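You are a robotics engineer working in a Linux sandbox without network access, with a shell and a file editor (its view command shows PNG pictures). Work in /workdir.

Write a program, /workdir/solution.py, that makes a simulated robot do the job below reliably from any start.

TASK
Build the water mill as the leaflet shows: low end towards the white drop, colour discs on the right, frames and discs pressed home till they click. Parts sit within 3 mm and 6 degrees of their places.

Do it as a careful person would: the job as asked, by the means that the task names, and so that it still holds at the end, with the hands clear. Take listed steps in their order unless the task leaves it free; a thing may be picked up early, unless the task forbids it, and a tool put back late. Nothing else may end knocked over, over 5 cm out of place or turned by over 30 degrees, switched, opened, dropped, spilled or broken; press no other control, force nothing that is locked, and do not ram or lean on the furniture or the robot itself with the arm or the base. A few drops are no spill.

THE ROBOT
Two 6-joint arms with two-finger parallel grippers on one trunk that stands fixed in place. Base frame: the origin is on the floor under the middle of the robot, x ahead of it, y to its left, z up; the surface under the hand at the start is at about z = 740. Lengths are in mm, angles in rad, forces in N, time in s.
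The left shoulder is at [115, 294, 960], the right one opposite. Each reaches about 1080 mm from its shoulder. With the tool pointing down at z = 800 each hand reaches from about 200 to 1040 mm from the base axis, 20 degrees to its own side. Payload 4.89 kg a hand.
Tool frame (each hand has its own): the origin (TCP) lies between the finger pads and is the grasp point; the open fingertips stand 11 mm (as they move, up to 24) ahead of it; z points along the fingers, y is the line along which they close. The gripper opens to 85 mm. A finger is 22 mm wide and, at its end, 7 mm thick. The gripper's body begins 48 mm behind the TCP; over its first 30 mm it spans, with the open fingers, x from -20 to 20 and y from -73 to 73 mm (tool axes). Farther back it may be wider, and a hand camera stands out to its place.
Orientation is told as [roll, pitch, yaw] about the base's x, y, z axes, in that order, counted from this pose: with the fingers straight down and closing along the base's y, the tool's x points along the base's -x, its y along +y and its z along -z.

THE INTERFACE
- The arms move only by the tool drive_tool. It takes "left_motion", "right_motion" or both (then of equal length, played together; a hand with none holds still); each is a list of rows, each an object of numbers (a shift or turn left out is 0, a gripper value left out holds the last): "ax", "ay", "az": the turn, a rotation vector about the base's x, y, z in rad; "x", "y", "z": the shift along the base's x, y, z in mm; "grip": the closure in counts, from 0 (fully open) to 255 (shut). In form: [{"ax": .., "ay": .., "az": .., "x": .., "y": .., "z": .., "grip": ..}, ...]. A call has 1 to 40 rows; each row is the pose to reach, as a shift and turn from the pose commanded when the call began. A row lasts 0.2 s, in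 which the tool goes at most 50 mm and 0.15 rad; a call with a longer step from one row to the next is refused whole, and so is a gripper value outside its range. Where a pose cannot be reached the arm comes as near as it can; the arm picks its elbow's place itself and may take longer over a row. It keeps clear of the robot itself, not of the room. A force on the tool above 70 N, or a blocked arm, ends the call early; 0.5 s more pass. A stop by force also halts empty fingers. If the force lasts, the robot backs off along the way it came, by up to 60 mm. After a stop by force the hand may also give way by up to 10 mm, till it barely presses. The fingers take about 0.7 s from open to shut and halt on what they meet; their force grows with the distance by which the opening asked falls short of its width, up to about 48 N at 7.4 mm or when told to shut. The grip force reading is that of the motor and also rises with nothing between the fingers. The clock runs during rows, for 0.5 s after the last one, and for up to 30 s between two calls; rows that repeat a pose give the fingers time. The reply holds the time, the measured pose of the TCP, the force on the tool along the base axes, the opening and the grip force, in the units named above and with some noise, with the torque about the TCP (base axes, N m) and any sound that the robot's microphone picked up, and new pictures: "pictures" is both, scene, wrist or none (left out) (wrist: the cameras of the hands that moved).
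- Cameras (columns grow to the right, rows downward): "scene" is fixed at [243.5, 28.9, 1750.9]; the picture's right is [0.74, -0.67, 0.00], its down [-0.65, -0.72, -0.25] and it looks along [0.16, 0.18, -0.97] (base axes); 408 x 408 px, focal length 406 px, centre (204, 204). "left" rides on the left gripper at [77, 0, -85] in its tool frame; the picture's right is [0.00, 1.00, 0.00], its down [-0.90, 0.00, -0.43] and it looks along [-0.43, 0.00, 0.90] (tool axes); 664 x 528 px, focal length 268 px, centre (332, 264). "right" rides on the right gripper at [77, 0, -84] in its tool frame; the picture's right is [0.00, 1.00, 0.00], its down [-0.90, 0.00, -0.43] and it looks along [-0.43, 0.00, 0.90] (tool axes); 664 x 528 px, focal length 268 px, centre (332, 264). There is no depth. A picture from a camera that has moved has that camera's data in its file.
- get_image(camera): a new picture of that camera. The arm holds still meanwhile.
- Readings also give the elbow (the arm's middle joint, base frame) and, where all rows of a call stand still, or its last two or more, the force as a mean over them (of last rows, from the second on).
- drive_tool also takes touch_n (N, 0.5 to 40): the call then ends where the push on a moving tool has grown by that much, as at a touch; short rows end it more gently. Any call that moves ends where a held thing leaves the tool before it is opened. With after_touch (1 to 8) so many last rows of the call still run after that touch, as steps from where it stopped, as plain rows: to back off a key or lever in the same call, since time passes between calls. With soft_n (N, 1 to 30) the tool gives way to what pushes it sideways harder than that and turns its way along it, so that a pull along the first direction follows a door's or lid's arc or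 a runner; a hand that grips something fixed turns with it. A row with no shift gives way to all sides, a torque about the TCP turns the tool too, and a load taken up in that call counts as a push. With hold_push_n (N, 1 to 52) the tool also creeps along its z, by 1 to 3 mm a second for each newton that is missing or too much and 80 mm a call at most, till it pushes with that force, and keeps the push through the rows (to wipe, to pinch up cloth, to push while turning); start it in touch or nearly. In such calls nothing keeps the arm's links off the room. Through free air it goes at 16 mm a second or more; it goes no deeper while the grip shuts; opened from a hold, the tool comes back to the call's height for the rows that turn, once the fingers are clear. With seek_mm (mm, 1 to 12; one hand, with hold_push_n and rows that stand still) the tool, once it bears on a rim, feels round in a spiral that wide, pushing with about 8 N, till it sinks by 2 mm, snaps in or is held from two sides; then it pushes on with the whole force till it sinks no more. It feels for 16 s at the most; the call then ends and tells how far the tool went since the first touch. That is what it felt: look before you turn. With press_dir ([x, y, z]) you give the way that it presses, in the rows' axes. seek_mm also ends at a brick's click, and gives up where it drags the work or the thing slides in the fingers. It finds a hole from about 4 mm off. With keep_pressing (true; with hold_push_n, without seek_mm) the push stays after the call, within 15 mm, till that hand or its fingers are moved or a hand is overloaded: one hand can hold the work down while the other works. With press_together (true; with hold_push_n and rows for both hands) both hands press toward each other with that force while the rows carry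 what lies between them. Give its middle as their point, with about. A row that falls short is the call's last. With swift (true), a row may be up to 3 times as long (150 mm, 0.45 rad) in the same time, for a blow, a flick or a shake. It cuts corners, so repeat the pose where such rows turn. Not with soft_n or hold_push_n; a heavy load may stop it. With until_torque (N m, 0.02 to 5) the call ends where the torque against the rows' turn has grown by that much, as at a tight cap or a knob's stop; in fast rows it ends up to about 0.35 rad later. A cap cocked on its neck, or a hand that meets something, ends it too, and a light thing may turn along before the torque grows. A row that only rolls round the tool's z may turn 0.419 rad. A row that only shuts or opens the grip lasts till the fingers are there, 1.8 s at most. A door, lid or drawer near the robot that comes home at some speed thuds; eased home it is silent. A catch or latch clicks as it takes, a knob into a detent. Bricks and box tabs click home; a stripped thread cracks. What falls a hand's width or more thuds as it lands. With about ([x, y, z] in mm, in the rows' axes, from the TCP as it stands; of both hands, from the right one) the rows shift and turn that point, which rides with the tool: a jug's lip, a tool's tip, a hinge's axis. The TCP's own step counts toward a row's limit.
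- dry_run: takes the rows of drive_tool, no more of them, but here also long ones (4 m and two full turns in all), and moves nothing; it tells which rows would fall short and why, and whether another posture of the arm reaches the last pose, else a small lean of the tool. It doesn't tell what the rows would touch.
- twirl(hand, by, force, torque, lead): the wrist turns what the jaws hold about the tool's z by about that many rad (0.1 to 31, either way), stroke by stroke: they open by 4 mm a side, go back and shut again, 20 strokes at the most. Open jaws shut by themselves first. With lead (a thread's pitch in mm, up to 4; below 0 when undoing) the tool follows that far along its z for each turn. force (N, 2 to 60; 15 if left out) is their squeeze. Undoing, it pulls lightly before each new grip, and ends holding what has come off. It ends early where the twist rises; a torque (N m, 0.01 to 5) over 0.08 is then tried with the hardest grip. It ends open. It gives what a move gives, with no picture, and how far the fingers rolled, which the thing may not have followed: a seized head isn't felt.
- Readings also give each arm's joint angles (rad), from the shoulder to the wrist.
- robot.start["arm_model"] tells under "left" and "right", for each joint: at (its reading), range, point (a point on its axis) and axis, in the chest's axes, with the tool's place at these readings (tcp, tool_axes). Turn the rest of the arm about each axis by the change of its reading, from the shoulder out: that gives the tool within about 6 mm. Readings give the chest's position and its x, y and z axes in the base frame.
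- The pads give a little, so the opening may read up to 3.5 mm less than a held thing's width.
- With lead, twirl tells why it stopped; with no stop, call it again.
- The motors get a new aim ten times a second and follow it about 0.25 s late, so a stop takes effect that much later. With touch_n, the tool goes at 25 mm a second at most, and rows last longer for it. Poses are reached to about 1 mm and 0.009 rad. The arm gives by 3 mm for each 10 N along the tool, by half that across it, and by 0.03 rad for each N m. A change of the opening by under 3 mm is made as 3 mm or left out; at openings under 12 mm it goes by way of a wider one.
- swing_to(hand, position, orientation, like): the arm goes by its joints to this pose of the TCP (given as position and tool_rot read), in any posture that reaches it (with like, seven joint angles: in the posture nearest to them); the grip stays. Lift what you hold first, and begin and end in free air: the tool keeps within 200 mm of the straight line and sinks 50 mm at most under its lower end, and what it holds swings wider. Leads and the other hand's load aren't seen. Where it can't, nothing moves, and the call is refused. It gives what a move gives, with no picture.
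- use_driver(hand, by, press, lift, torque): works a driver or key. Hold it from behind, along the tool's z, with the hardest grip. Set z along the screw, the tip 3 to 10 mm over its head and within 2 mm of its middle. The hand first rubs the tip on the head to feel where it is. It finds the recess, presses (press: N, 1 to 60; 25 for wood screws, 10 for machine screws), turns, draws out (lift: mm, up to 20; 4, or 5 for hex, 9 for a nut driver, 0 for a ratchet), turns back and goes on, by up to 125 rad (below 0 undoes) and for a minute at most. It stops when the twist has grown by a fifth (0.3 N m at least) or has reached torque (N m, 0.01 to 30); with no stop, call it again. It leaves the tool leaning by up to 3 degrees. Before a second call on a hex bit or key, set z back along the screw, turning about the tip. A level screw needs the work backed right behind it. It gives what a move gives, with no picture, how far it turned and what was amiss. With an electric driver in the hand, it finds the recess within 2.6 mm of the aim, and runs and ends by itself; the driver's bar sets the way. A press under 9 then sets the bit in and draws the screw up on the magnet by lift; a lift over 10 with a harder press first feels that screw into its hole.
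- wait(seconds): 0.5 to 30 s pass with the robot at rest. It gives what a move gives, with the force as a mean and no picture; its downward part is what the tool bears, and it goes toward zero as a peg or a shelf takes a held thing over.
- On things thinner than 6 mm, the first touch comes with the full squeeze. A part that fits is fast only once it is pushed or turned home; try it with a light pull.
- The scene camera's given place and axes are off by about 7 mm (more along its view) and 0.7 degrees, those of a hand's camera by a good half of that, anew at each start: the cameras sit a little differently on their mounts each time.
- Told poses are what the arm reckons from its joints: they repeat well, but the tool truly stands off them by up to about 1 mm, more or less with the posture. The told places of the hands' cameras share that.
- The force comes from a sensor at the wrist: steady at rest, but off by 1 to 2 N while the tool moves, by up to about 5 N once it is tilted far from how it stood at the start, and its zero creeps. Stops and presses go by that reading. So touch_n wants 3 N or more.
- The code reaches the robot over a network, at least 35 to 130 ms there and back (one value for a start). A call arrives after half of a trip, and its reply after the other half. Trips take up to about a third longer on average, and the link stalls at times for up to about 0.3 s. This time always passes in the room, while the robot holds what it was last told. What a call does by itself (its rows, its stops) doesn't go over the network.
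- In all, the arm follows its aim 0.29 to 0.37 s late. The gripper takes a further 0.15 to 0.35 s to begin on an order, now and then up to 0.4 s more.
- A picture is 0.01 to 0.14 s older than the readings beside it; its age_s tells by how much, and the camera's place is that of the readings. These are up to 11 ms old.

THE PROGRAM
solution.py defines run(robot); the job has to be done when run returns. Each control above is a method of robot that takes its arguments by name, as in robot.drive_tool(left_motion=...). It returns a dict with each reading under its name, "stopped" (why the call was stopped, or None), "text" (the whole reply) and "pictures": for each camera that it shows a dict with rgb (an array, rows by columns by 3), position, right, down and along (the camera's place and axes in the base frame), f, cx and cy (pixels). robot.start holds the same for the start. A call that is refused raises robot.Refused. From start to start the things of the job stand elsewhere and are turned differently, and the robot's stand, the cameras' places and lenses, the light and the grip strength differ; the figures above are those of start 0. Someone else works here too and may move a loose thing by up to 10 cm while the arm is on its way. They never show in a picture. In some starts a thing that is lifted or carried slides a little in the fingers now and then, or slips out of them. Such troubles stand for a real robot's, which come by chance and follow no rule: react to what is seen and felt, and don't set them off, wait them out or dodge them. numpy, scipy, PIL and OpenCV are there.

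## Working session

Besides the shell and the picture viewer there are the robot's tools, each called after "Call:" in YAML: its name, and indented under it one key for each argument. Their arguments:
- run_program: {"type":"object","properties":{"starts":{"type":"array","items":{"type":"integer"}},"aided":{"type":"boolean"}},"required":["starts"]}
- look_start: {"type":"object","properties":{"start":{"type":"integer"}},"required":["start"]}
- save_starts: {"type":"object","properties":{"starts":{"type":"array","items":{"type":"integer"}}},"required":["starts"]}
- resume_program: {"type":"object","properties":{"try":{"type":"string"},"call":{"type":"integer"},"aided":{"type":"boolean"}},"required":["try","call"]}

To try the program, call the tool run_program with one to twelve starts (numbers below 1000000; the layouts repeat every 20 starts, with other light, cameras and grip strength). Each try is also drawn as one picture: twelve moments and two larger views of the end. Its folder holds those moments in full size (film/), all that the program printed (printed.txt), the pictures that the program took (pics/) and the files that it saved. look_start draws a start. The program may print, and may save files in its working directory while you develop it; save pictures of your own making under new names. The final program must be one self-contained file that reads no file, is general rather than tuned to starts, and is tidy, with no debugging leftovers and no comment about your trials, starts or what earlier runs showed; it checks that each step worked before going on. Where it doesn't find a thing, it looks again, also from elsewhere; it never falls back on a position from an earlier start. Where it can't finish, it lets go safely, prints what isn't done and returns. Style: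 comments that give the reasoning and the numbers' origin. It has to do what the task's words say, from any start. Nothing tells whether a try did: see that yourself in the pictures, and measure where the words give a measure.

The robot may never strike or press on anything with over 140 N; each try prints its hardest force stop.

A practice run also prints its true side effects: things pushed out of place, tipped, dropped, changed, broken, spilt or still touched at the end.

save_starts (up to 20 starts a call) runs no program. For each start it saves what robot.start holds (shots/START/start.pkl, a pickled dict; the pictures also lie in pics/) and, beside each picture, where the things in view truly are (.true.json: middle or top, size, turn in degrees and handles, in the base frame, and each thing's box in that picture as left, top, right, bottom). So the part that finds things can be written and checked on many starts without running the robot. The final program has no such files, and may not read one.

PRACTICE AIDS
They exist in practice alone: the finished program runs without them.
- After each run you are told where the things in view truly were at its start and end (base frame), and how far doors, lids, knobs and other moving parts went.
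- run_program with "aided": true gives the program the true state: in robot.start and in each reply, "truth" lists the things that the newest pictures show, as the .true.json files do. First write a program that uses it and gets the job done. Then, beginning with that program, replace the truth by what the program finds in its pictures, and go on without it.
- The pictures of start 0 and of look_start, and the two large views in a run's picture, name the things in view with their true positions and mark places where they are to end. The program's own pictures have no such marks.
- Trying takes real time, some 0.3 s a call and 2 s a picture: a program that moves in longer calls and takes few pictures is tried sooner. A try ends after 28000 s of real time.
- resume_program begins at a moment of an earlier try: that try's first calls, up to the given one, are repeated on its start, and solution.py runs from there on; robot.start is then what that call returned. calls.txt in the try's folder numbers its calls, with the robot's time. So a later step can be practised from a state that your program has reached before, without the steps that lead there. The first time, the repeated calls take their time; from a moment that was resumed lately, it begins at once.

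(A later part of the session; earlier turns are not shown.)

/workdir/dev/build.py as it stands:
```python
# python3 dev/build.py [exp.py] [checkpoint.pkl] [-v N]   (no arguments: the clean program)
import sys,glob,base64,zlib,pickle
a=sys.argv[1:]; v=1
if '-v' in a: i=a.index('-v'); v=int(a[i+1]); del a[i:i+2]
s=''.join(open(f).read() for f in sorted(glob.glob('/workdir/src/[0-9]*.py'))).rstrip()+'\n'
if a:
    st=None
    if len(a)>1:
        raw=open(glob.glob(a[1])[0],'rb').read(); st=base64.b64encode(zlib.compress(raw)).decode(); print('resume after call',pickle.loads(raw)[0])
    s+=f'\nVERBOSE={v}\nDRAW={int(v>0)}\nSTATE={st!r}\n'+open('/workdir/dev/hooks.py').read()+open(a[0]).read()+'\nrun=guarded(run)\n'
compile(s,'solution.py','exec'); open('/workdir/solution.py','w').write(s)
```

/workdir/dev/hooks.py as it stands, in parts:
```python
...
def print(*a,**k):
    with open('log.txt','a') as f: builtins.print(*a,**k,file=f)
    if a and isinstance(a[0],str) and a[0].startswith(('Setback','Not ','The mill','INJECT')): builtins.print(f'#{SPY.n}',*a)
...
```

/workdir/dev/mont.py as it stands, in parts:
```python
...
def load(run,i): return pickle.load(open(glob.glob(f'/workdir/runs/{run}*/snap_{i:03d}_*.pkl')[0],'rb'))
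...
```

```bash
cd /workdir && for s in 4 11; do echo "--- $s"; sed -n '/===== first/,$p' runs/025_start$s/log.txt | cut -c1-200 | grep -v "fit \(hopper\|wheel\|strainer\|disc\|bridge\)" | head -95; done
```

```text
--- 4
===== first frame cpu 10
#16 t26.5 l 20r g166  p[627.5, 390.2, 970.7] F[1.4, -3.2, -2.5] M[0.57, 0.12, 0.09] o30.4  
#17 t27.9 l 4r g166  p[635.9, 419.0, 958.6] F[0.9, -3.4, -3.0] M[0.68, 0.04, 0.0] o30.4  
#18 look left
   fit frame sup 0.80 n 91 dx [ 2.8  -1.61 -0.38] [-0.07  0.    0.34] -> [640.5 439.1 748.6] [-0.07  0.   -0.27]
   search frame [(0.82, [641.0, 439.0, 748.0], 0), (0.2, [651.0, 461.0, 749.0], 30), (0.17, [634.0, 458.0, 749.0], -21)]
#19 t29.6 l 2r  p[639.1, 419.0, 948.7] F[1.1, -3.8, -2.4] M[0.61, 0.07, 0.04] o30.4  
#20 t32.1 l 8r {'touch_n': 8} p[638.7, 418.1, 913.5] F[1.6, -3.9, -2.2] M[0.57, 0.11, 0.09] o30.4  
#21 t33.6 l 2r g255  p[639.6, 418.6, 913.4] F[1.8, -4.1, -1.9] M[0.57, 0.09, 0.08] o26.4  
#22 t35.3 l 5r  p[639.3, 418.9, 938.3] F[1.8, -3.2, -2.6] M[0.58, 0.15, 0.07] o0.0 stopped in row 5 (left hand): the held thing left the tool; the commanded pose is now the measured one 
Setback: the frame has left the fingers.
#24 t39.2 l 15r  p[461.0, 155.3, 1109.2] F[-0.6, 0.2, -1.3] M[-0.01, -0.15, 0.0] o0.0  
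#25 look left
#27 t41.4 l 6r  p[471.0, 52.7, 1070.4] F[-1.2, 1.3, -0.3] M[-0.18, -0.2, 0.02] o0.0  
#28 look left
#30 t45.7 l 17r  p[567.5, 187.5, 1052.0] F[1.2, -1.5, -1.5] M[0.27, 0.11, 0.03] o0.0  
#31 look left
   fit basin sup 0.95 n 1789 dx [ 0.42  0.3  -1.9 ] [-0.13  0.27  0.03] -> [567.9 156.  738.1] [-0.13  0.27  0.63]
#33 t50.1 l 15r  p[567.9, 414.5, 974.7] F[-1.1, -1.3, -1.5] M[0.24, -0.29, 0.02] o0.0  
#34 look left
#36 t54.1 l 15r  p[653.5, 378.2, 979.8] F[0.0, -1.7, -1.3] M[0.28, -0.01, -0.03] o0.0  
#37 look left
#39 t59.1 l 19r  p[656.3, 409.1, 990.4] F[0.7, -1.7, -0.3] M[0.24, 0.06, 0.0] o0.0  
#40 look left
   search frame [(0.29, [685.0, 506.0, 749.0], -138), (0.19, [693.0, 496.0, 749.0], 172), (0.18, [672.0, 507.0, 749.0], -131)]
   fit frame sup 0.19 n 468 dx [ 2.5  -0.47 -0.64] [ 5.11 -4.06  3.91] -> [627.5 452.5 719.5] [  -4.03  -12.92 -170.22]
   fit frame sup 0.11 n 332 dx [-0.93 11.91 -7.96] [-6.83 -0.79  1.6 ] -> [647.6 447.9 841.7] [-173.63    8.93   10.3 ]
   fit frame sup 0.16 n 360 dx [ 5.44  4.35 -1.15] [ 1.72 -0.6  -0.44] -> [606.9 461.4 713.8] [ -15.01  -35.79 -157.35]
   fit frame sup 0.17 n 455 dx [ 1.35 -0.97 -0.35] [ 0.56 -3.32  4.83] -> [718.8 482.1 786.7] [ 135.3   -84.85 -119.64]
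   fit frame sup 0.29 n 331 dx [-10.12   2.98   0.61] [ 2.72 -2.39 -6.83] -> [578.9 436.5 812.7] [157.65  68.61 176.32]
   fit frame sup 0.22 n 510 dx [ 3.79 -0.89 -5.45] [-14.07   0.63   4.66] -> [662.4 437.8 724.7] [-12.32 -23.97   4.94]
   fit frame sup 0.50 n 369 dx [ 0.15  4.23 -0.53] [-0.08 -0.13 -4.33] -> [638.3 500.  748.5] [-0.08 -0.13 -5.45]
== checkpoint 040 after call 40
===== first frame cpu 15
#42 t66.8 l 20r g166  p[643.1, 451.6, 970.4] F[1.3, -2.3, -2.6] M[0.47, 0.11, 0.02] o30.0  
#43 t70.3 l 14r g166  p[634.2, 479.1, 958.6] F[1.2, -3.3, -2.7] M[0.62, 0.06, 0.07] o30.0  
#44 look left
   fit frame sup 0.24 n 97 dx [ 1.76  2.52 -0.19] [ 0.03  0.04 -1.26] -> [640.3 502.4 748.8] [ 0.03  0.04 -6.71]
   search frame [(0.41, [642.0, 511.0, 749.0], 3), (0.34, [645.0, 487.0, 749.0], 21), (0.33, [643.0, 488.0, 749.0], 26)]
Setback: the frame is not where it was.
#46 t74.5 l 15r  p[290.2, 379.6, 1119.7] F[0.6, 0.0, 0.4] M[-0.03, 0.06, -0.01] o30.0  
Not done: the first frame is not in its place; the second frame is not in its place.
--- 11
===== first frame cpu 9
#17 t28.8 l 20r g166  p[622.2, 601.0, 970.5] F[-2.8, 3.5, -0.9] M[-0.24, -0.25, -0.27] o29.9  
#18 t30.3 l 4r g166  p[622.2, 632.8, 959.2] F[-3.3, 3.8, -1.5] M[-0.13, -0.29, -0.36] o29.9  
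#19 look left
   fit frame sup 0.84 n 91 dx [ 1.78 -1.19 -0.11] [-0.04 -0.02  0.42] -> [626.7 652.7 748.9] [-0.04 -0.02 -1.31]
   search frame [(0.4, [624.0, 675.0, 749.0], 19), (0.25, [626.0, 669.0, 749.0], 37), (0.2, [621.0, 672.0, 749.0], -23)]
#20 t32.1 l 2r  p[624.4, 632.2, 948.5] F[-3.5, 3.7, -1.2] M[-0.2, -0.28, -0.35] o29.9  
#21 t34.3 l 7r {'touch_n': 8} p[624.5, 632.1, 913.9] F[-3.6, 3.9, -1.4] M[-0.15, -0.26, -0.36] o29.9  
#22 t35.8 l 2r g255  p[624.4, 632.0, 914.0] F[-3.6, 3.9, -1.5] M[-0.17, -0.25, -0.35] o26.4  
#23 t37.5 l 5r  p[624.5, 632.5, 938.9] F[-3.3, 4.0, -2.3] M[-0.19, -0.24, -0.38] o26.4  
#25 t42.3 l 19r  p[629.6, 281.5, 949.6] F[-3.5, 3.8, -2.1] M[-0.21, -0.28, -0.36] o26.1  
#26 look left
   fit frame sup 0.74 n 163 dx [-4.17 -0.4   4.2 ] [ 0.93 -1.97  2.08] -> [624.4 296.7 778. ] [-2.26  2.14  1.39]
   fit basin sup 0.85 n 413 dx [ 0.67 -0.74 -0.75] [-0.23 -0.08 -0.18] -> [617.7 353.7 739.2] [-0.23 -0.08  1.63]
#27 t43.7 l 2r  p[630.4, 280.2, 940.3] F[-3.6, 4.0, -2.1] M[-0.21, -0.25, -0.38] o26.1  
#28 look left
   fit frame sup 0.77 n 162 dx [-0.12  0.23 -0.1 ] [ 0.05  0.02 -0.01] -> [632.2 301.4 769.3] [-0.26 -0.18  1.46]
   fit basin sup 0.81 n 393 dx [-0.14 -0.24 -0.6 ] [-0.28 -0.05  0.04] -> [617.6 353.4 739.4] [-0.28 -0.05  1.67]
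#29 t45.2 l 2r  p[629.4, 280.6, 937.5] F[-3.5, 4.0, -2.0] M[-0.21, -0.23, -0.37] o26.1  
#30 t49.6 l 19r {'touch_n': 5} p[629.3, 280.9, 919.5] F[-3.3, 4.1, -0.3] M[-0.2, -0.24, -0.33] o26.1 stopped in row 19 (left hand): the force on the tool changed by as much as was asked; the commanded
#31 look left
   fit frame sup 0.71 n 139 dx [ 0.02 -0.02 -0.05] [ 0.05 -0.27 -0.04] -> [631.1 301.6 748.5] [-0.42 -0.18  1.51]
   fit basin sup 0.79 n 436 dx [ 0.1   0.07 -0.55] [-0.27 -0.1   0.1 ] -> [617.7 353.5 739.4] [-0.27 -0.1   1.77]
#32 t52.1 l 7r  p[630.2, 280.8, 919.3] F[-4.9, 3.1, 9.9] M[-0.04, -0.05, -0.29] o26.1  
#33 t54.2 l 7r  p[629.9, 280.5, 918.2] F[-5.8, 1.0, 15.0] M[0.1, -0.22, -0.23] o26.4  {'heard': 'snap'}
#34 t56.3 l 7r  p[630.1, 281.0, 918.7] F[-3.4, 4.3, -4.0] M[-0.2, -0.35, -0.34] o26.4  
#35 t57.8 l 2r g166  p[629.8, 280.8, 919.7] F[-3.3, 3.5, -1.5] M[-0.11, -0.23, -0.36] o30.4  
#36 t59.5 l 5r  p[629.6, 281.1, 964.6] F[-3.4, 4.0, -1.3] M[-0.18, -0.25, -0.38] o30.4  
#37 look left
   fit frame sup 0.79 n 86 dx [ 1.05  0.55 -0.65] [ 0.6  -0.4  -0.09] -> [632.9 303.5 747.1] [ 0.33 -0.49  1.68]
   fit basin sup 0.88 n 364 dx [ 1.45  0.86 -0.75] [-0.27 -0.06 -0.  ] -> [619.1 354.4 739.2] [-0.27 -0.06  1.77]
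== checkpoint 037 after call 37
===== second frame cpu 11
#39 t62.7 l 10r g166  p[623.9, 690.0, 958.0] F[-3.3, 3.6, -1.3] M[-0.18, -0.27, -0.36] o29.9  
#40 look left
   fit frame sup 0.79 n 96 dx [ 2.27 -0.4  -0.17] [-0.05 -0.01  0.02] -> [628.6 709.8 748.8] [-0.05 -0.01 -1.3 ]
   search frame [(0.79, [629.0, 710.0, 749.0], -1), (0.45, [629.0, 701.0, 749.0], 6), (0.39, [665.0, 715.0, 749.0], -169)]
#41 t64.3 l 2r  p[627.0, 688.8, 948.7] F[-3.5, 3.7, -0.8] M[-0.22, -0.27, -0.37] o30.4  
#42 t66.7 l 8r {'touch_n': 8} p[626.4, 689.0, 913.9] F[-3.7, 3.7, -1.0] M[-0.16, -0.28, -0.38] o29.9  
#43 t68.0 l 2r g255  p[626.4, 689.0, 914.2] F[-3.2, 4.3, -0.5] M[-0.15, -0.26, -0.34] o26.4  
#44 t69.4 l 5r  p[626.6, 689.0, 938.7] F[-3.6, 3.6, -1.5] M[-0.13, -0.28, -0.4] o0.0 stopped in row 5 (left hand): the held thing left the tool; the commanded pose is now the measured one 
Setback: the frame has left the fingers.
#46 t73.2 l 15r  p[512.8, 354.5, 1110.2] F[-0.1, -0.1, 0.1] M[0.04, 0.02, -0.02] o0.0  
#47 look left
#49 t75.5 l 6r  p[522.3, 251.5, 1071.7] F[0.7, -1.0, 0.9] M[0.18, 0.18, 0.01] o0.0  
#50 look left
#52 t79.8 l 17r  p[619.1, 386.6, 1052.5] F[-1.4, 1.5, -0.5] M[-0.18, -0.18, -0.07] o0.0  
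#53 look left
   fit basin sup 0.87 n 1809 dx [ 0.    0.74 -0.96] [ 0.11 -0.06  0.21] -> [619.1 355.2 739. ] [ 0.11 -0.06  1.98]
#55 t82.9 l 8r  p[679.4, 704.4, 979.8] F[-1.0, 1.3, -0.7] M[-0.11, -0.12, -0.04] o0.0  
#56 look left
#58 t85.9 l 10r  p[645.4, 696.7, 973.9] F[-0.4, 1.3, -0.1] M[-0.13, -0.04, -0.02] o0.0  
#59 look left
   search frame [(0.38, [637.0, 742.0, 749.0], -32), (0.19, [663.0, 733.0, 749.0], -135), (0.14, [675.0, 723.0, 749.0], -122)]
   fit frame sup 0.89 n 364 dx [-3.64 -4.64 10.71] [-10.3    4.38  -8.45] -> [628.2 710.8 748.9] [ 0.18 -0.01 -0.89]
   fit frame sup 0.17 n 385 dx [-4.62  1.75 -4.49] [0.14 0.71 2.42] -> [688.8 721.2 885.6] [-149.06   47.78   45.2 ]
   fit frame sup 0.11 n 389 dx [-0.57 -8.69 -2.76] [4.89 2.88 1.54] -> [622.7 694.2 917.2] [ 176.37   23.84 -169.76]
   fit frame sup 0.25 n 427 dx [ 3.1  -0.62  4.72] [-0.13 -1.59 -1.95] -> [616.7 738.8 764. ] [ -22.49  -15.53 -156.08]
   fit frame sup 0.21 n 413 dx [ 5.42  0.38 12.71] [0.82 0.46 0.  ] -> [652.  752.8 762.6] [ 22.17 -22.77  17.12]
   fit frame sup 0.12 n 391 dx [1.88 2.34 1.4 ] [-0.71  1.88 -1.27] -> [600.3 724.7 771.3] [ -17.83  -42.24 -161.28]
   fit frame sup 0.78 n 473 dx [-0.34 -0.08  0.52] [-0.28  0.01 -0.31] -> [632.5 303.1 747.5] [-0.17 -0.05  1.67]
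   fit basin sup 0.91 n 1350 dx [ 0.04  0.05 -0.89] [0.04 0.11 0.1 ] -> [619.1 355.2 739.1] [0.04 0.11 2.08]
   fit frame sup 0.95 n 325 dx [-1.54  1.03 -0.6 ] [0.02 0.05 0.06] -> [626.6 711.9 748.3] [ 0.19  0.04 -0.83]
== checkpoint 059 after call 59
===== second frame cpu 15
#61 t94.1 l 20r g166  p[566.7, 464.4, 968.2] F[-0.9, 1.9, -0.6] M[-0.2, -0.11, -0.04] o29.9  
#62 t96.0 l 6r g166  p[624.1, 696.1, 964.1] F[-1.2, 1.6, -0.8] M[-0.16, -0.14, -0.05] o29.9  
#63 look left
   fit frame sup 0.90 n 129 dx [ 2.51 -2.28  0.13] [-0.25 -0.63  0.07] -> [630.  709.2 748.4] [-0.06 -0.59 -0.76]
#64 t97.3 l 2r  p[626.1, 693.5, 954.6] F[-1.3, 1.6, -0.2] M[-0.21, -0.15, -0.06] o29.9  
#65 t99.4 l 7r {'touch_n': 8} p[626.0, 693.4, 920.9] F[-1.9, 2.0, 0.8] M[-0.22, -0.18, -0.08] o29.9  
#66 t100.9 l 2r g255  p[626.8, 693.0, 920.0] F[-2.2, 1.9, 1.8] M[-0.18, -0.25, -0.11] o26.4  
#67 t102.7 l 5r  p[626.4, 693.6, 944.6] F[-1.2, 2.1, -1.3] M[-0.25, -0.13, -0.07] o26.4  
#68 look left
   fit frame sup 0.91 n 215 dx [-0.37 -0.03  0.04] [0.15 0.39 0.18] -> [629.2 710.4 772.9] [ 0.28 -0.43 -1.  ]
   fit basin sup 0.00 n 105 dx [0. 0. 0.] [0. 0. 0.] -> [619.1 355.2 740. ] [0.   0.   2.08]
   search basin []
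   fit frame sup 0.91 n 215 dx [ 0.01 -0.   -0.  ] [-0.    0.    0.02] -> [629.2 710.5 772.9] [ 0.28 -0.42 -1.01]
   fit basin sup 0.00 n 105 dx [0. 0. 0.] [0. 0. 0.] -> [619.1 355.2 740. ] [0.   0.   2.08]
Setback: the mill is not where it was.
#70 t108.1 l 20r  p[618.0, 339.3, 938.6] F[-1.5, 1.5, -0.7] M[-0.23, -0.18, -0.06] o26.4  
#71 t112.5 l 20r {'touch_n': 4} p[618.7, 339.0, 914.7] F[-1.2, 2.1, 0.0] M[-0.2, -0.28, -0.05] o26.4 stopped in row 19 (left hand): the force on the tool changed by as much as was asked; the commanded
#72 t114.3 l 2r g167  p[618.7, 339.2, 914.8] F[-1.9, 1.6, -0.1] M[-0.19, -0.25, -0.07] o29.6  
#73 t116.0 l 5r  p[618.7, 339.3, 959.7] F[-1.5, 1.6, -0.4] M[-0.2, -0.17, -0.1] o29.6  
#75 t119.5 l 13r  p[289.9, 380.1, 1119.9] F[0.3, -0.5, 0.3] M[0.06, 0.06, 0.0] o29.6  
Not done: the second frame is not in its place.
```

```bash
cd /workdir && for s in 15 17; do echo "--- $s"; sed -n '/===== first/,$p' runs/025_start$s/log.txt | cut -c1-170 | grep -v "fit \(hopper\|wheel\|strainer\|disc\|bridge\)" | grep -v "look left"| sed 's/ M\[.*\] o/ o/' | head -100; done
```

```text
--- 15
===== first frame cpu 9
#16 t28.3 l 20r g166  p[705.8, 556.2, 970.5] F[-0.2, 0.7, 0.6] o29.7  
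#17 t29.8 l 4r g166  p[709.0, 590.4, 958.7] F[0.1, 0.5, 1.1] o29.7  
   fit frame sup 0.91 n 95 dx [ 0.81 -2.39 -0.27] [-0.02  0.01  0.18] -> [710.5 609.  748.7] [-0.02  0.01  3.57]
#19 t31.3 l 2r  p[710.1, 587.9, 948.5] F[0.7, 1.2, 1.2] o29.7  
#20 t33.4 l 7r {'touch_n': 8} p[710.5, 588.0, 913.7] F[0.6, 0.8, 1.4] o29.7  
#21 t34.9 l 2r g255  p[710.6, 588.0, 913.8] F[0.9, 1.0, 1.3] o26.5  
#22 t36.6 l 5r  p[710.1, 588.0, 938.9] F[0.2, 1.2, -0.2] o26.5  
#24 t41.4 l 19r  p[705.8, 231.1, 949.5] F[0.4, 0.7, 0.3] o26.5  
   fit frame sup 0.87 n 165 dx [-0.   -0.67  0.19] [ 0.18 -0.16 -0.06] -> [703.5 251.8 784.3] [-0.13  0.07  7.3 ]
   fit basin sup 0.83 n 424 dx [ 0.69 -0.81 -0.32] [-0.11 -0.11 -0.21] -> [686.9 301.8 739.7] [-0.11 -0.11  6.88]
#26 t42.9 l 2r  p[706.8, 231.3, 934.8] F[0.4, 0.9, 0.9] o26.5  
   fit frame sup 0.84 n 166 dx [ 0.16 -0.09 -0.27] [-0.12  0.15 -0.18] -> [705.3 252.1 769.9] [-0.09 -0.18  6.87]
   fit basin sup 0.83 n 417 dx [-0.12  0.34 -0.33] [-0.21 -0.08 -0.05] -> [686.8 302.1 739.7] [-0.21 -0.08  6.84]
#28 t44.3 l 2r  p[706.7, 231.0, 932.1] F[0.4, 0.8, 0.7] o26.5  
#29 t48.7 l 19r {'touch_n': 5} p[706.7, 231.2, 914.0] F[0.4, 0.3, 1.9] o26.5 stopped in row 19 (left hand): the force on the tool changed by as much
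   fit frame sup 0.81 n 139 dx [-0.55  0.11  0.3 ] [ 0.09 -0.19  0.05] -> [705.2 251.7 748.4] [-0.17 -0.12  6.86]
   fit basin sup 0.81 n 463 dx [ 0.27  0.06 -0.31] [-0.23 -0.09  0.07] -> [687.  302.2 739.7] [-0.23 -0.09  6.9 ]
#31 t51.2 l 7r  p[706.9, 231.6, 913.9] F[0.2, -0.6, 10.5] o26.5  
#32 t53.3 l 7r  p[706.6, 231.8, 913.6] F[-0.2, -1.2, 18.7] o26.5  
#33 t55.4 l 7r  p[706.5, 231.4, 912.2] F[-2.5, -4.5, 22.8] o26.5  {'heard': 'snap'}
#34 t58.3 l 7r  p[706.8, 232.0, 913.7] F[0.1, 1.0, -0.1] o26.5  
#35 t60.6 l 2r g166  p[706.7, 231.9, 913.6] F[0.5, 0.6, 1.0] o29.2  
#36 t62.3 l 5r  p[706.4, 231.5, 958.4] F[0.5, 0.8, 0.9] o29.2  
   fit frame sup 0.79 n 96 dx [ 2.02  0.57 -1.26] [ 0.61 -0.57  0.2 ] -> [707.9 253.9 746.7] [ 0.39 -0.66  7.1 ]
   fit basin sup 0.88 n 442 dx [ 1.67  0.92 -0.47] [-0.22 -0.06  0.24] -> [688.6 303.3 739.5] [-0.22 -0.06  7.14]
== checkpoint 037 after call 37
===== second frame cpu 11
#39 t65.6 l 10r g166  p[705.0, 646.6, 958.6] F[0.3, 0.7, 1.2] o29.2  
   fit frame sup 0.91 n 96 dx [ 0.63 -1.88 -0.3 ] [0.02 0.03 0.17] -> [707.  665.8 748.7] [0.02 0.03 3.54]
#41 t66.9 l 2r  p[706.7, 644.6, 948.2] F[0.8, 0.5, 1.4] o29.2  
#42 t69.0 l 7r {'touch_n': 8} p[706.5, 644.6, 913.3] F[0.2, 0.7, 1.8] o29.2  
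#43 t70.7 l 2r g255  p[706.5, 644.5, 913.5] F[0.3, 0.6, 2.0] o26.5  
#44 t72.4 l 5r  p[706.7, 644.6, 938.7] F[0.7, 1.3, -0.7] o26.5  
#46 t76.8 l 17r  p[694.5, 336.1, 948.9] F[0.9, 1.1, 0.5] o26.5  
   fit frame sup 0.67 n 168 dx [ 0.84 -1.34  0.25] [ 0.19 -0.31 -0.12] -> [692.8 357.1 784.5] [-0.3  -0.16  7.38]
   fit basin sup 0.35 n 262 dx [-0.08 -0.7  -0.4 ] [ 0.07 -0.09 -0.  ] -> [688.6 302.6 739.6] [ 0.07 -0.09  7.14]
   search basin [(0.26, [688.0, 303.0, 739.0], -173)]
   fit frame sup 0.66 n 169 dx [ 0.03 -0.26 -0.06] [-0.02  0.02 -0.04] -> [692.6 357.1 784.6] [-0.27 -0.21  7.38]
   fit basin sup 0.36 n 263 dx [-0.3  -0.71 -0.4 ] [ 0.06 -0.09  0.  ] -> [688.4 302.6 739.6] [ 0.06 -0.09  7.15]
Setback: the mill is not where it was.
#49 t81.7 l 15r  p[631.2, 544.6, 933.7] F[0.4, 0.6, 0.5] o26.5  
#50 t86.3 l 20r {'touch_n': 4} p[631.2, 543.6, 909.0] F[1.2, 1.0, 1.8] o26.5 stopped in row 20 (left hand): the force on the tool changed by as much 
#51 t87.6 l 2r g166  p[631.2, 543.6, 909.1] F[0.8, 0.5, 1.5] o29.2  
#52 t89.2 l 5r  p[631.3, 543.6, 953.8] F[0.4, 0.7, 1.0] o29.2  
#54 t93.1 l 15r  p[582.2, 303.6, 1110.3] F[-0.9, 0.7, -0.2] o29.2  
#57 t95.3 l 6r  p[592.2, 200.4, 1072.1] F[-0.4, 0.7, -0.2] o29.2  
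#60 t99.8 l 17r  p[688.3, 335.4, 1052.0] F[0.0, 0.1, 0.5] o29.2  
   fit basin sup 0.90 n 1820 dx [-0.35  0.64 -1.18] [0.18 0.08 0.31] -> [688.2 303.9 738.8] [0.18 0.08 7.46]
#63 t103.6 l 12r  p[579.0, 604.8, 980.3] F[-0.8, 0.7, -0.2] o29.2  
#66 t107.0 l 12r  p[661.7, 535.7, 979.8] F[-0.4, 0.6, 0.5] o29.2  
#69 t109.3 l 6r  p[715.3, 555.3, 980.1] F[0.3, -0.2, 0.2] o29.2  
   search frame [(0.38, [662.0, 556.0, 749.0], -6), (0.28, [686.0, 584.0, 749.0], -165), (0.2, [684.0, 570.0, 749.0], -177)]
   fit frame sup 0.88 n 617 dx [ 1.32  2.73 -0.73] [-0.56  0.99  2.96] -> [628.6 567.1 744.6] [0.3  0.16 7.66]
   fit frame sup 0.12 n 592 dx [-3.74  1.69 -1.15] [ 1.11  0.47 -3.35] -> [585.5 560.1 753.6] [   2.57  -52.45 -177.06]
   fit frame sup 0.88 n 611 dx [4.16 6.45 4.3 ] [ 8.15  3.34 14.  ] -> [628.5 567.1 744.6] [0.29 0.17 7.62]
   fit frame sup 0.29 n 724 dx [16.24 -5.43  4.51] [ 6.16 -1.11  4.79] -> [706.8 570.5 835.6] [165.88  86.2   -9.34]
   fit frame sup 0.12 n 618 dx [ 2.26  4.63 -4.49] [ 0.85 -1.57 -2.13] -> [598.3 557.6 765.2] [  -6.72  -41.88 -168.19]
   fit frame sup 0.14 n 535 dx [ 1.74 -6.96 -3.07] [ 6.98 -0.32 -2.07] -> [592.2 561.1 861. ] [-175.08   43.37 -176.64]
   fit frame sup 0.78 n 487 dx [-0.16 -0.06  0.37] [-0.16 -0.12 -0.12] -> [706.9 253.6 747. ] [ 0.01 -0.04  7.34]
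   fit basin sup 0.94 n 1336 dx [ 0.08  0.08 -1.19] [0.08 0.21 0.07] -> [688.2 304.  738.8] [0.08 0.21 7.52]
   fit frame sup 0.99 n 402 dx [-0.02  1.14 -0.51] [ 0.01 -0.11 -0.12] -> [628.5 568.2 744.1] [0.3  0.06 7.5 ]
== checkpoint 070 after call 70
===== second frame cpu 16
#72 t117.1 l 20r g166  p[651.8, 552.3, 965.5] F[0.7, 0.4, 0.3] o29.2  
#73 t119.4 l 8r g166  p[629.7, 551.6, 960.4] F[0.5, 0.3, 0.8] o29.2  
   fit frame sup 0.75 n 141 dx [ 0.2  -4.9  -0.62] [-3.96  0.11 -2.61] -> [629.9 557.4 743.6] [-3.66  0.09  4.89]
#75 t120.8 l 2r  p[629.4, 553.0, 950.4] F[0.7, 0.0, 0.8] o29.2  
#76 t122.8 l 7r {'touch_n': 8} p[628.7, 552.8, 916.5] F[0.2, 0.4, 2.8] o29.2  
#77 t124.3 l 2r g255  p[628.8, 552.5, 916.7] F[0.4, -0.1, 4.1] o26.7  
#78 t126.1 l 5r  p[628.6, 552.3, 940.4] F[0.5, 0.1, 0.4] o0.0 stopped in row 5 (left hand): the held thing left the tool; the commanded pose is now 
Setback: the frame has left the fingers.
#80 t129.4 l 12r  p[290.3, 379.5, 1120.3] F[0.4, 0.1, -0.2] o0.0  
Not done: the second frame is not in its place.
--- 17
===== first frame cpu 11
#16 t27.2 l 20r g166  p[441.2, 510.7, 971.5] F[-0.7, -0.3, -1.1] o29.4  
#17 t28.7 l 4r g166  p[444.5, 543.8, 957.9] F[-0.8, 0.2, -1.6] o29.4  
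   fit frame sup 0.85 n 82 dx [ 2.21 -3.06 -0.45] [-0.01  0.04  0.33] -> [446.4 562.7 748.5] [-0.01  0.04  6.82]
#19 t30.0 l 2r  p[447.2, 541.8, 947.8] F[-1.0, 0.6, -1.0] o29.4  
#20 t32.1 l 7r {'touch_n': 8} p[447.4, 541.9, 913.2] F[-1.0, 0.5, -0.1] o29.4  
#21 t33.8 l 2r g255  p[447.4, 541.8, 913.3] F[-1.1, 0.4, -0.5] o26.4  
#22 t35.5 l 5r  p[447.2, 541.7, 938.1] F[-0.9, 0.4, -2.5] o26.4  
#24 t40.4 l 19r  p[429.7, 182.5, 948.5] F[-0.8, 0.6, -1.6] o26.4  
   fit frame sup 0.62 n 160 dx [-0.57 -0.99  0.4 ] [ 0.07  0.22 -0.34] -> [429.8 204.2 783.2] [0.28 0.1  0.67]
   fit basin sup 0.76 n 368 dx [ 1.05 -0.58 -1.03] [-0.2  -0.08 -0.16] -> [419.5 255.  739. ] [-0.2  -0.08  0.19]
#26 t41.8 l 2r  p[430.6, 183.0, 934.8] F[-0.7, 0.2, -1.7] o26.4  
   fit frame sup 0.75 n 162 dx [ 0.18 -0.05  0.47] [-0.01 -0.32  0.27] -> [431.1 203.3 769.1] [-0.39  0.03  0.03]
   fit basin sup 0.78 n 408 dx [-0.49  0.11 -1.15] [-0.3  -0.06 -0.  ] -> [419.  255.1 738.8] [-0.3  -0.06  0.19]
#28 t43.2 l 2r  p[430.7, 183.1, 932.2] F[-0.5, 0.1, -1.9] o26.4  
#29 t47.5 l 19r {'touch_n': 5} p[430.9, 182.3, 913.6] F[-1.2, -0.3, 0.1] o26.4 stopped in row 18 (left hand): the force on the tool changed by as muc
   fit frame sup 0.70 n 140 dx [ 0.14 -0.02  0.16] [-0.01 -0.05 -0.06] -> [431.3 202.7 747.9] [-0.44  0.04  0.04]
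   fit basin sup 0.79 n 429 dx [ 0.8   0.21 -1.05] [-0.24 -0.14  0.05] -> [419.8 255.4 739. ] [-0.24 -0.14  0.24]
#31 t49.9 l 7r  p[431.0, 182.7, 913.3] F[-1.2, -0.9, 12.0] o26.4  
#32 t52.0 l 7r  p[430.9, 182.3, 912.2] F[-2.6, -2.8, 18.5] o26.4  {'heard': 'snap'}
#33 t54.1 l 7r  p[430.7, 182.6, 912.9] F[-0.9, 0.8, -3.0] o26.4  
#34 t55.8 l 2r g166  p[431.0, 182.7, 913.9] F[-0.3, 0.4, -1.2] o29.1  
#35 t57.5 l 5r  p[430.9, 182.9, 958.6] F[-1.2, 0.2, -1.4] o29.1  
   fit frame sup 0.86 n 87 dx [ 1.55  0.55 -0.77] [ 0.25 -0.07 -0.05] -> [433.7 204.4 746.4] [ 0.01 -0.21  0.19]
   fit basin sup 0.83 n 371 dx [ 2.63  1.32 -1.3 ] [-0.29 -0.06  0.24] -> [422.5 256.7 738.7] [-0.29 -0.06  0.48]
== checkpoint 036 after call 36
===== second frame cpu 13
#38 t60.8 l 10r g166  p[437.2, 600.0, 958.1] F[-0.6, -0.3, -1.2] o29.1  
   fit frame sup 0.84 n 87 dx [ 2.38 -1.85 -0.45] [-0.03  0.04  0.12] -> [440.2 619.5 748.5] [-0.03  0.04  6.81]
   search frame [(0.84, [440.0, 619.0, 749.0], 7), (0.84, [440.0, 619.0, 749.0], 7), (0.28, [441.0, 610.0, 749.0], 15)]
#40 t62.4 l 2r  p[440.9, 598.6, 948.3] F[-0.8, 0.1, -0.9] o29.1  
#41 t64.5 l 7r {'touch_n': 8} p[440.8, 598.7, 913.9] F[-0.4, 0.2, -0.8] o29.1  
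#42 t66.0 l 2r g255  p[440.9, 598.7, 914.0] F[-0.2, -0.4, 0.4] o26.4  
#43 t67.7 l 5r  p[440.9, 598.6, 938.6] F[-1.2, 0.4, -2.4] o26.4  
#45 t72.1 l 17r  p[432.1, 289.4, 948.9] F[-0.9, 0.2, -1.8] o26.4  
   fit frame sup 0.57 n 160 dx [-0.65 -1.38  0.94] [-0.22 -0.01  0.1 ] -> [432.4 310.3 782.4] [-0.1   0.01  0.51]
   fit basin sup 0.19 n 274 dx [ 0.28 -1.18 -0.1 ] [-0.03 -0.01  0.28] -> [422.7 255.5 739.9] [-0.03 -0.01  0.76]
   search basin [(0.13, [399.0, 200.0, 742.0], 3), (0.11, [426.0, 247.0, 735.0], 174), (0.09, [370.0, 187.0, 738.0], 14)]
   fit frame sup 0.59 n 158 dx [ 0.02 -0.28 -0.05] [-0.04  0.02 -0.02] -> [432.3 310.3 782.4] [-0.08 -0.03  0.49]
   fit basin sup 0.19 n 273 dx [ 0.06 -1.18 -0.1 ] [-0.03 -0.01  0.28] -> [422.5 255.5 739.9] [-0.03 -0.01  0.76]
Setback: the mill is not where it was.
#48 t77.0 l 16r  p[398.8, 499.0, 936.2] F[-0.4, 0.2, -1.9] o26.4  
#49 t81.7 l 20r {'touch_n': 4} p[399.0, 498.6, 909.7] F[-0.4, 0.0, -0.4] o26.4 stopped in row 20 (left hand): the force on the tool changed by as mu
#50 t83.0 l 2r g167  p[399.0, 498.7, 909.7] F[-0.9, 0.6, -0.6] o29.1  
#51 t84.7 l 5r  p[398.7, 498.7, 955.0] F[-0.7, 0.5, -1.8] o29.1  
#53 t88.1 r 12r  p[289.9, -379.8, 1120.3] F[0.5, -0.1, 0.5] o85.2  
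#55 t92.0 l 15r  p[315.3, 257.3, 1109.3] F[0.3, 0.5, 0.1] o29.1  
#58 t94.2 l 6r  p[326.1, 153.6, 1070.7] F[-0.3, -0.2, 0.6] o29.1  
#61 t98.6 l 17r  p[422.7, 288.8, 1051.7] F[-0.4, 0.2, -0.6] o29.1  
   fit basin sup 0.86 n 1874 dx [-1.16  0.69 -1.62] [0.18 0.07 0.24] -> [421.3 257.4 738.4] [0.18 0.07 0.72]
#64 t102.6 l 12r  p[355.8, 558.1, 980.4] F[0.1, -0.7, 0.4] o29.1  
#67 t106.0 l 12r  p[438.1, 488.7, 980.0] F[-0.7, 0.8, 0.0] o29.1  
#70 t109.0 l 10r  p[473.2, 482.1, 974.6] F[0.0, -0.2, -0.4] o29.1  
   search frame [(0.52, [459.0, 515.0, 749.0], 178), (0.49, [447.0, 515.0, 749.0], 177), (0.46, [400.0, 517.0, 749.0], -3)]
   fit frame sup 0.64 n 502 dx [ 0.52 -0.57  0.88] [-1.11  0.5  -1.26] -> [401.3 515.9 744.4] [-1.82 -0.75 -0.72]
   fit frame sup 0.39 n 633 dx [10.37 -3.43  4.28] [-1.54 -4.85 -2.37] -> [477.2 516.5 831.1] [144.07  85.45 -37.95]
   fit frame sup 0.59 n 536 dx [ 0.87 -3.56 18.27] [-1.68  8.61  1.95] -> [404.9 512.9 743.7] [-2.98 -2.11 -0.77]
   fit frame sup 0.24 n 439 dx [-7.16 -5.95 -1.2 ] [ 5.86 -3.79 -2.43] -> [372.2 520.7 860.4] [-176.08   38.06 -179.81]
   fit frame sup 0.22 n 566 dx [1.45 5.37 2.11] [ 3.93  0.22 -3.48] -> [390.3 512.4 733.4] [  3.14 -26.29 175.56]
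   fit frame sup 0.25 n 501 dx [ 9.25  3.74 -0.9 ] [ 1.02 -3.02 -4.26] -> [322.6 520.2 777.7] [  8.88 -74.04 168.79]
   fit frame sup 0.81 n 451 dx [-0.55 -0.2   1.38] [-0.28  0.12 -0.29] -> [433.2 204.8 747.6] [-0.1   0.2   0.43]
   fit basin sup 0.88 n 1417 dx [ 0.09  0.08 -1.56] [-0.05  0.23  0.05] -> [421.4 257.4 738.4] [-0.05  0.23  0.77]
   fit frame sup 0.95 n 377 dx [-2.3   3.27 -0.83] [2.18 0.86 1.8 ] -> [397.7 522.5 743.4] [0.35 0.13 1.07]
== checkpoint 071 after call 71
===== second frame cpu 19
#73 t117.1 l 20r g166  p[425.5, 496.7, 965.3] F[0.1, 0.0, -1.0] o29.1  
#74 t120.4 l 13r g166  p[396.9, 506.5, 959.9] F[-0.1, -0.4, -0.8] o29.1  
   fit frame sup 0.87 n 89 dx [ 1.78 -2.44 -0.12] [-0.67 -0.45 -0.63] -> [400.2 519.1 743.3] [-0.32 -0.32  0.44]
#76 t121.7 l 2r  p[397.4, 504.3, 949.8] F[-0.3, 0.3, -0.4] o29.1  
#77 t124.0 l 8r {'touch_n': 8} p[397.5, 504.3, 914.9] F[-0.4, -0.1, 1.0] o29.1  
#78 t125.5 l 2r g255  p[397.4, 504.2, 915.1] F[-0.9, 0.3, -0.2] o26.4  
#79 t127.2 l 5r  p[397.2, 504.4, 939.8] F[0.2, 0.1, -1.4] o26.4  
   fit frame sup 0.71 n 136 dx [ 1.1  -1.48 -0.05] [-0.   -1.05  0.41] -> [397.8 517.1 768.2] [-1.37 -0.05  0.07]
   fit basin sup 0.15 n 295 dx [-1.27 -2.39  0.01] [-0.01 -0.02 -2.29] -> [420.1 255.  740. ] [-0.01 -0.02 -1.52]
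   search basin [(0.07, [474.0, 255.0, 738.0], 92)]
   fit frame sup 0.38 n 220 dx [-0.23 -0.56 -0.12] [-0.19  0.46 -0.38] -> [398.2 518.2 768.4] [-0.91 -0.38  0.33]
   fit basin sup 0.15 n 294 dx [-1.46 -2.37  0.01] [-0.01 -0.02 -2.28] -> [419.9 255.  740. ] [-0.01 -0.02 -1.51]
Setback: the frame is not where it was.
#82 t129.3 l 2r  p[398.4, 503.0, 941.2] F[-0.2, 0.4, -1.5] o26.4  
#83 t133.8 l 20r {'touch_n': 4} p[398.6, 503.6, 914.9] F[-0.4, 0.1, 0.3] o26.4 stopped in row 19 (left hand): the force on the tool changed by as muc
#84 t135.3 l 2r g167  p[398.5, 503.5, 914.9] F[-0.5, 0.5, 0.0] o29.1  
#85 t136.9 l 5r  p[398.0, 502.9, 959.9] F[-0.4, 0.4, -0.5] o29.1  
#87 t140.4 l 13r  p[289.7, 379.3, 1120.6] F[0.4, 0.2, -0.1] o29.1  
Not done: the second frame is not in its place.
```

```bash
cd /workdir && cat > dev/m4.py <<'E'
# python3 dev/m4.py run_start:file ... -> m.png (2 columns)
import sys,glob,pickle
from PIL import Image
ims=[]
for a in sys.argv[1:]:
    r,n=a.split(':'); r,st=r.split('_'); d=glob.glob(f'/workdir/runs/{int(r):03d}_start{st}')[0]
    if n[0]=='f': ims.append(Image.open(f'{d}/fit_{int(n[1:]):03d}.jpg').resize((664,528),Image.LANCZOS))
    else: ims.append(Image.fromarray(pickle.load(open(f'{d}/view_{int(n):03d}.pkl','rb'))[0]['rgb'][::-1,::-1]))
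W=Image.new('RGB',(1328,528*((len(ims)+1)//2)))
for k,i in enumerate(ims): W.paste(i,(664*(k%2),528*(k//2)))
W.save('/workdir/m.png')
E
python3 dev/m4.py 25_17:f25 25_17:f46 25_4:34 25_4:37
```

```text
(no output)
```

View /workdir/m.png

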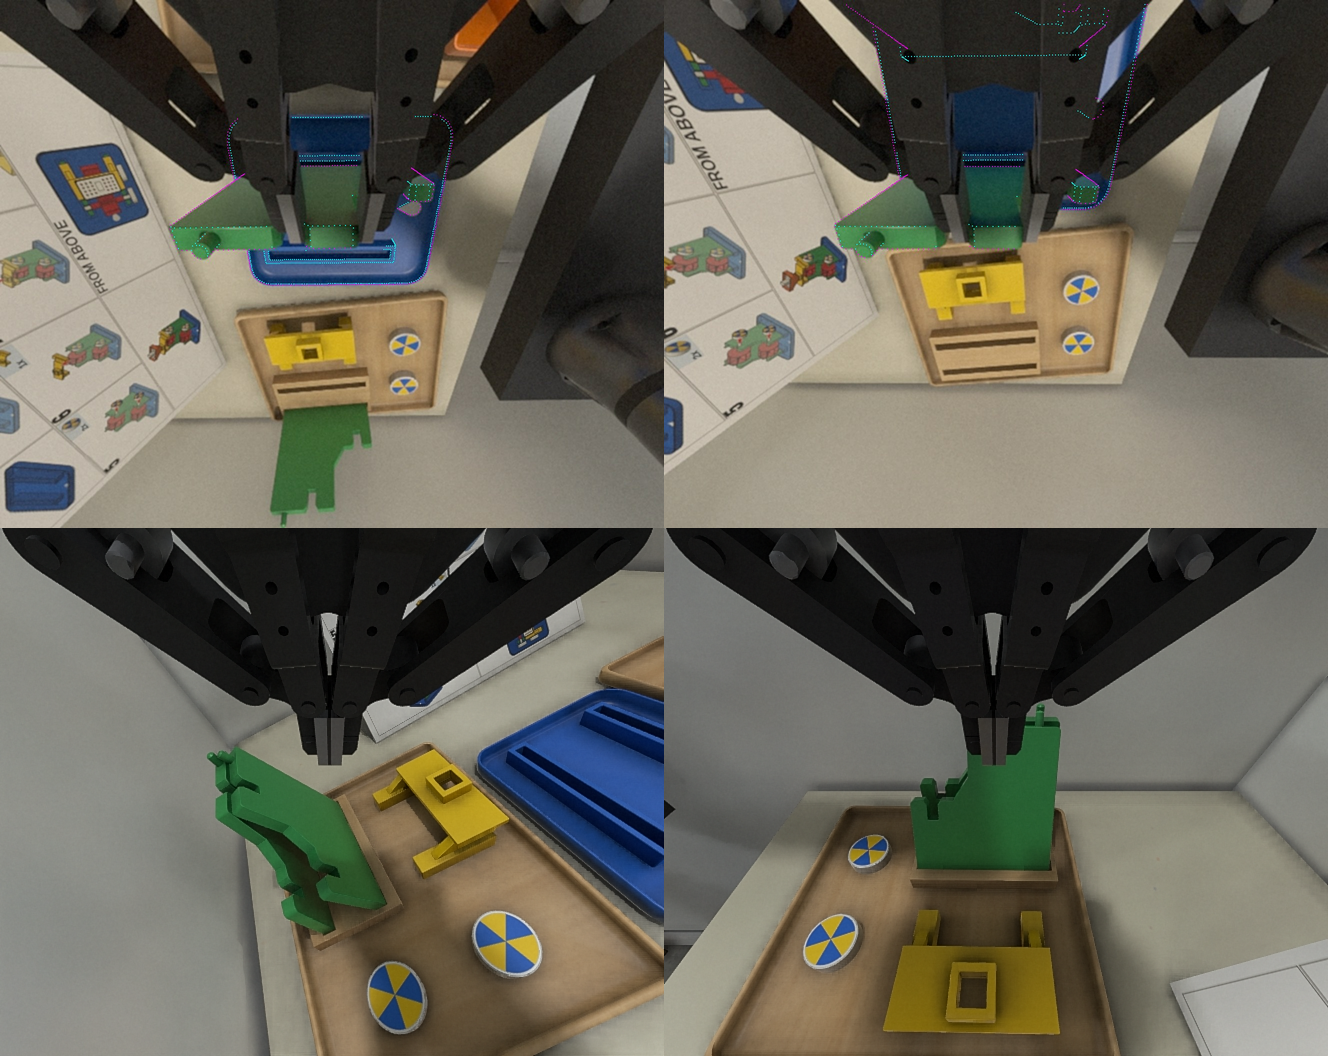

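```bash
cd /workdir && cat > dev/x8.py <<'E'
def run(robot):
    r=robot.start
    for k in range(16):
        r=robot.drive_tool(left_motion=[dict(z=2.5)]*2)
        builtins.print(r['t'],r['left_position'][2],r['left_ft_force'],r['left_opening'],r['stopped'] or '',r.get('heard') or '')
        if r['stopped']: break
E
python3 dev/build.py dev/x8.py; grep -n "left the tool" runs/021_start4/*.txt runs/022_start11/*.txt | cut -c1-200
```

```text
runs/021_start4/printed.txt:43:#23 t31.5 l 14r  p[628.3, 386.6, 1008.4] F[0.6, -1.4, -1.2] M[0.24, 0.11, 0.0] o0.0 stopped in row 5 (left hand): the held thing left the tool; the commanded pose is now
runs/022_start11/log.txt:75:#44 t68.1 l 20r  p[628.3, 438.7, 1130.4] F[-1.6, 2.0, -0.4] M[-0.26, -0.18, -0.09] o0.0 stopped in row 15 (left hand): the held thing left the tool; the commanded pose is n
```

Call:
resume_program:
  try: "025_start4"
  call: 21

```text
start 4: the program ran to its end; ended at 51 s after 16 calls; force stops 0; side effects: mill frame2 is still touched; picture: runs/026_start4/film.png
truly, at the start (base frame, mm): mill basin middle [568.0, 155.0, 753.0], turned -90.0 degrees; paddle wheel middle [653.0, -107.0, 787.0], turned 93.0 degrees; paddle wheel middle [553.0, -106.0, 787.0], turned 93.0 degrees; yellow bridge middle [638.0, 340.0, 773.0], turned -1.0 degrees; orange hopper middle [456.0, -32.0, 784.0], turned -90.0 degrees; hopper strainer middle [457.0, -162.0, 763.0], turned -87.0 degrees; side frame middle [642.0, 496.0, 836.0], turned -91.0 degrees; colour disc middle [500.0, 461.0, 753.0], turned -66.0 degrees; side frame middle [641.0, 439.0, 836.0], turned -91.0 degrees; colour disc middle [498.0, 361.0, 753.0], turned -41.0 degrees; frame tray middle [594.0, 405.0, 752.0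], turned -91.0 degrees; wheel tray middle [561.0, -98.0, 753.0], turned -90.0 degrees
truly, at the end (base frame, mm): mill basin middle [568.0, 155.0, 753.0], turned -90.0 degrees; paddle wheel middle [653.0, -107.0, 787.0], turned 93.0 degrees; paddle wheel middle [553.0, -106.0, 787.0], turned 93.0 degrees; yellow bridge middle [638.0, 340.0, 773.0], turned -1.0 degrees; orange hopper middle [456.0, -32.0, 784.0], turned -90.0 degrees; hopper strainer middle [457.0, -162.0, 763.0], turned -87.0 degrees; side frame middle [642.0, 496.0, 836.0], turned -91.0 degrees; colour disc middle [500.0, 461.0, 753.0], turned -66.0 degrees; side frame middle [639.0, 438.0, 873.0], turned -90.0 degrees; colour disc middle [498.0, 361.0, 753.0], turned -41.0 degrees; frame tray middle [594.0, 405.0, 752.0], turned -91.0 degrees; mini oven door middle [627.0, -561.0, 1053.0], turned to -0.0 degrees (shut 0.0, open 88.0); water mill leaflet middle [921.0, 126.0, 873.0], turned -86.0 degrees
truly, parts that move: mini oven door turns from 0 (shut) to 88 (open) degrees: -0 at the start, -0 to -0 on the way, -0 at the end
34.7 915.2 [0.8, -3.7, -3.5] 26.4  
35.7 918.5 [1.2, -3.1, -3.8] 26.4  
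36.8 920.5 [1.2, -3.3, -3.7] 26.4  
37.9 923.1 [1.7, -3.0, -4.2] 26.4  
39.0 926.1 [1.8, -3.9, -3.8] 26.4  
40.0 927.9 [2.0, -3.1, -3.9] 26.4  
41.1 931.3 [1.8, -3.5, -2.9] 26.4  
42.2 933.0 [1.1, -3.8, -4.1] 26.4  
43.2 935.7 [1.7, -3.4, -3.8] 26.4  
44.3 937.7 [0.9, -3.4, -3.8] 26.4  
45.4 940.5 [1.2, -3.1, -4.3] 26.4  
46.4 943.0 [1.7, -2.6, -4.8] 26.4  
47.5 946.2 [1.0, -3.4, -3.9] 26.4  
48.5 948.0 [1.0, -3.4, -3.6] 26.4  
49.6 950.7 [1.3, -3.1, -4.2] 26.4  
50.7 953.4 [1.4, -3.0, -4.2] 26.4
```

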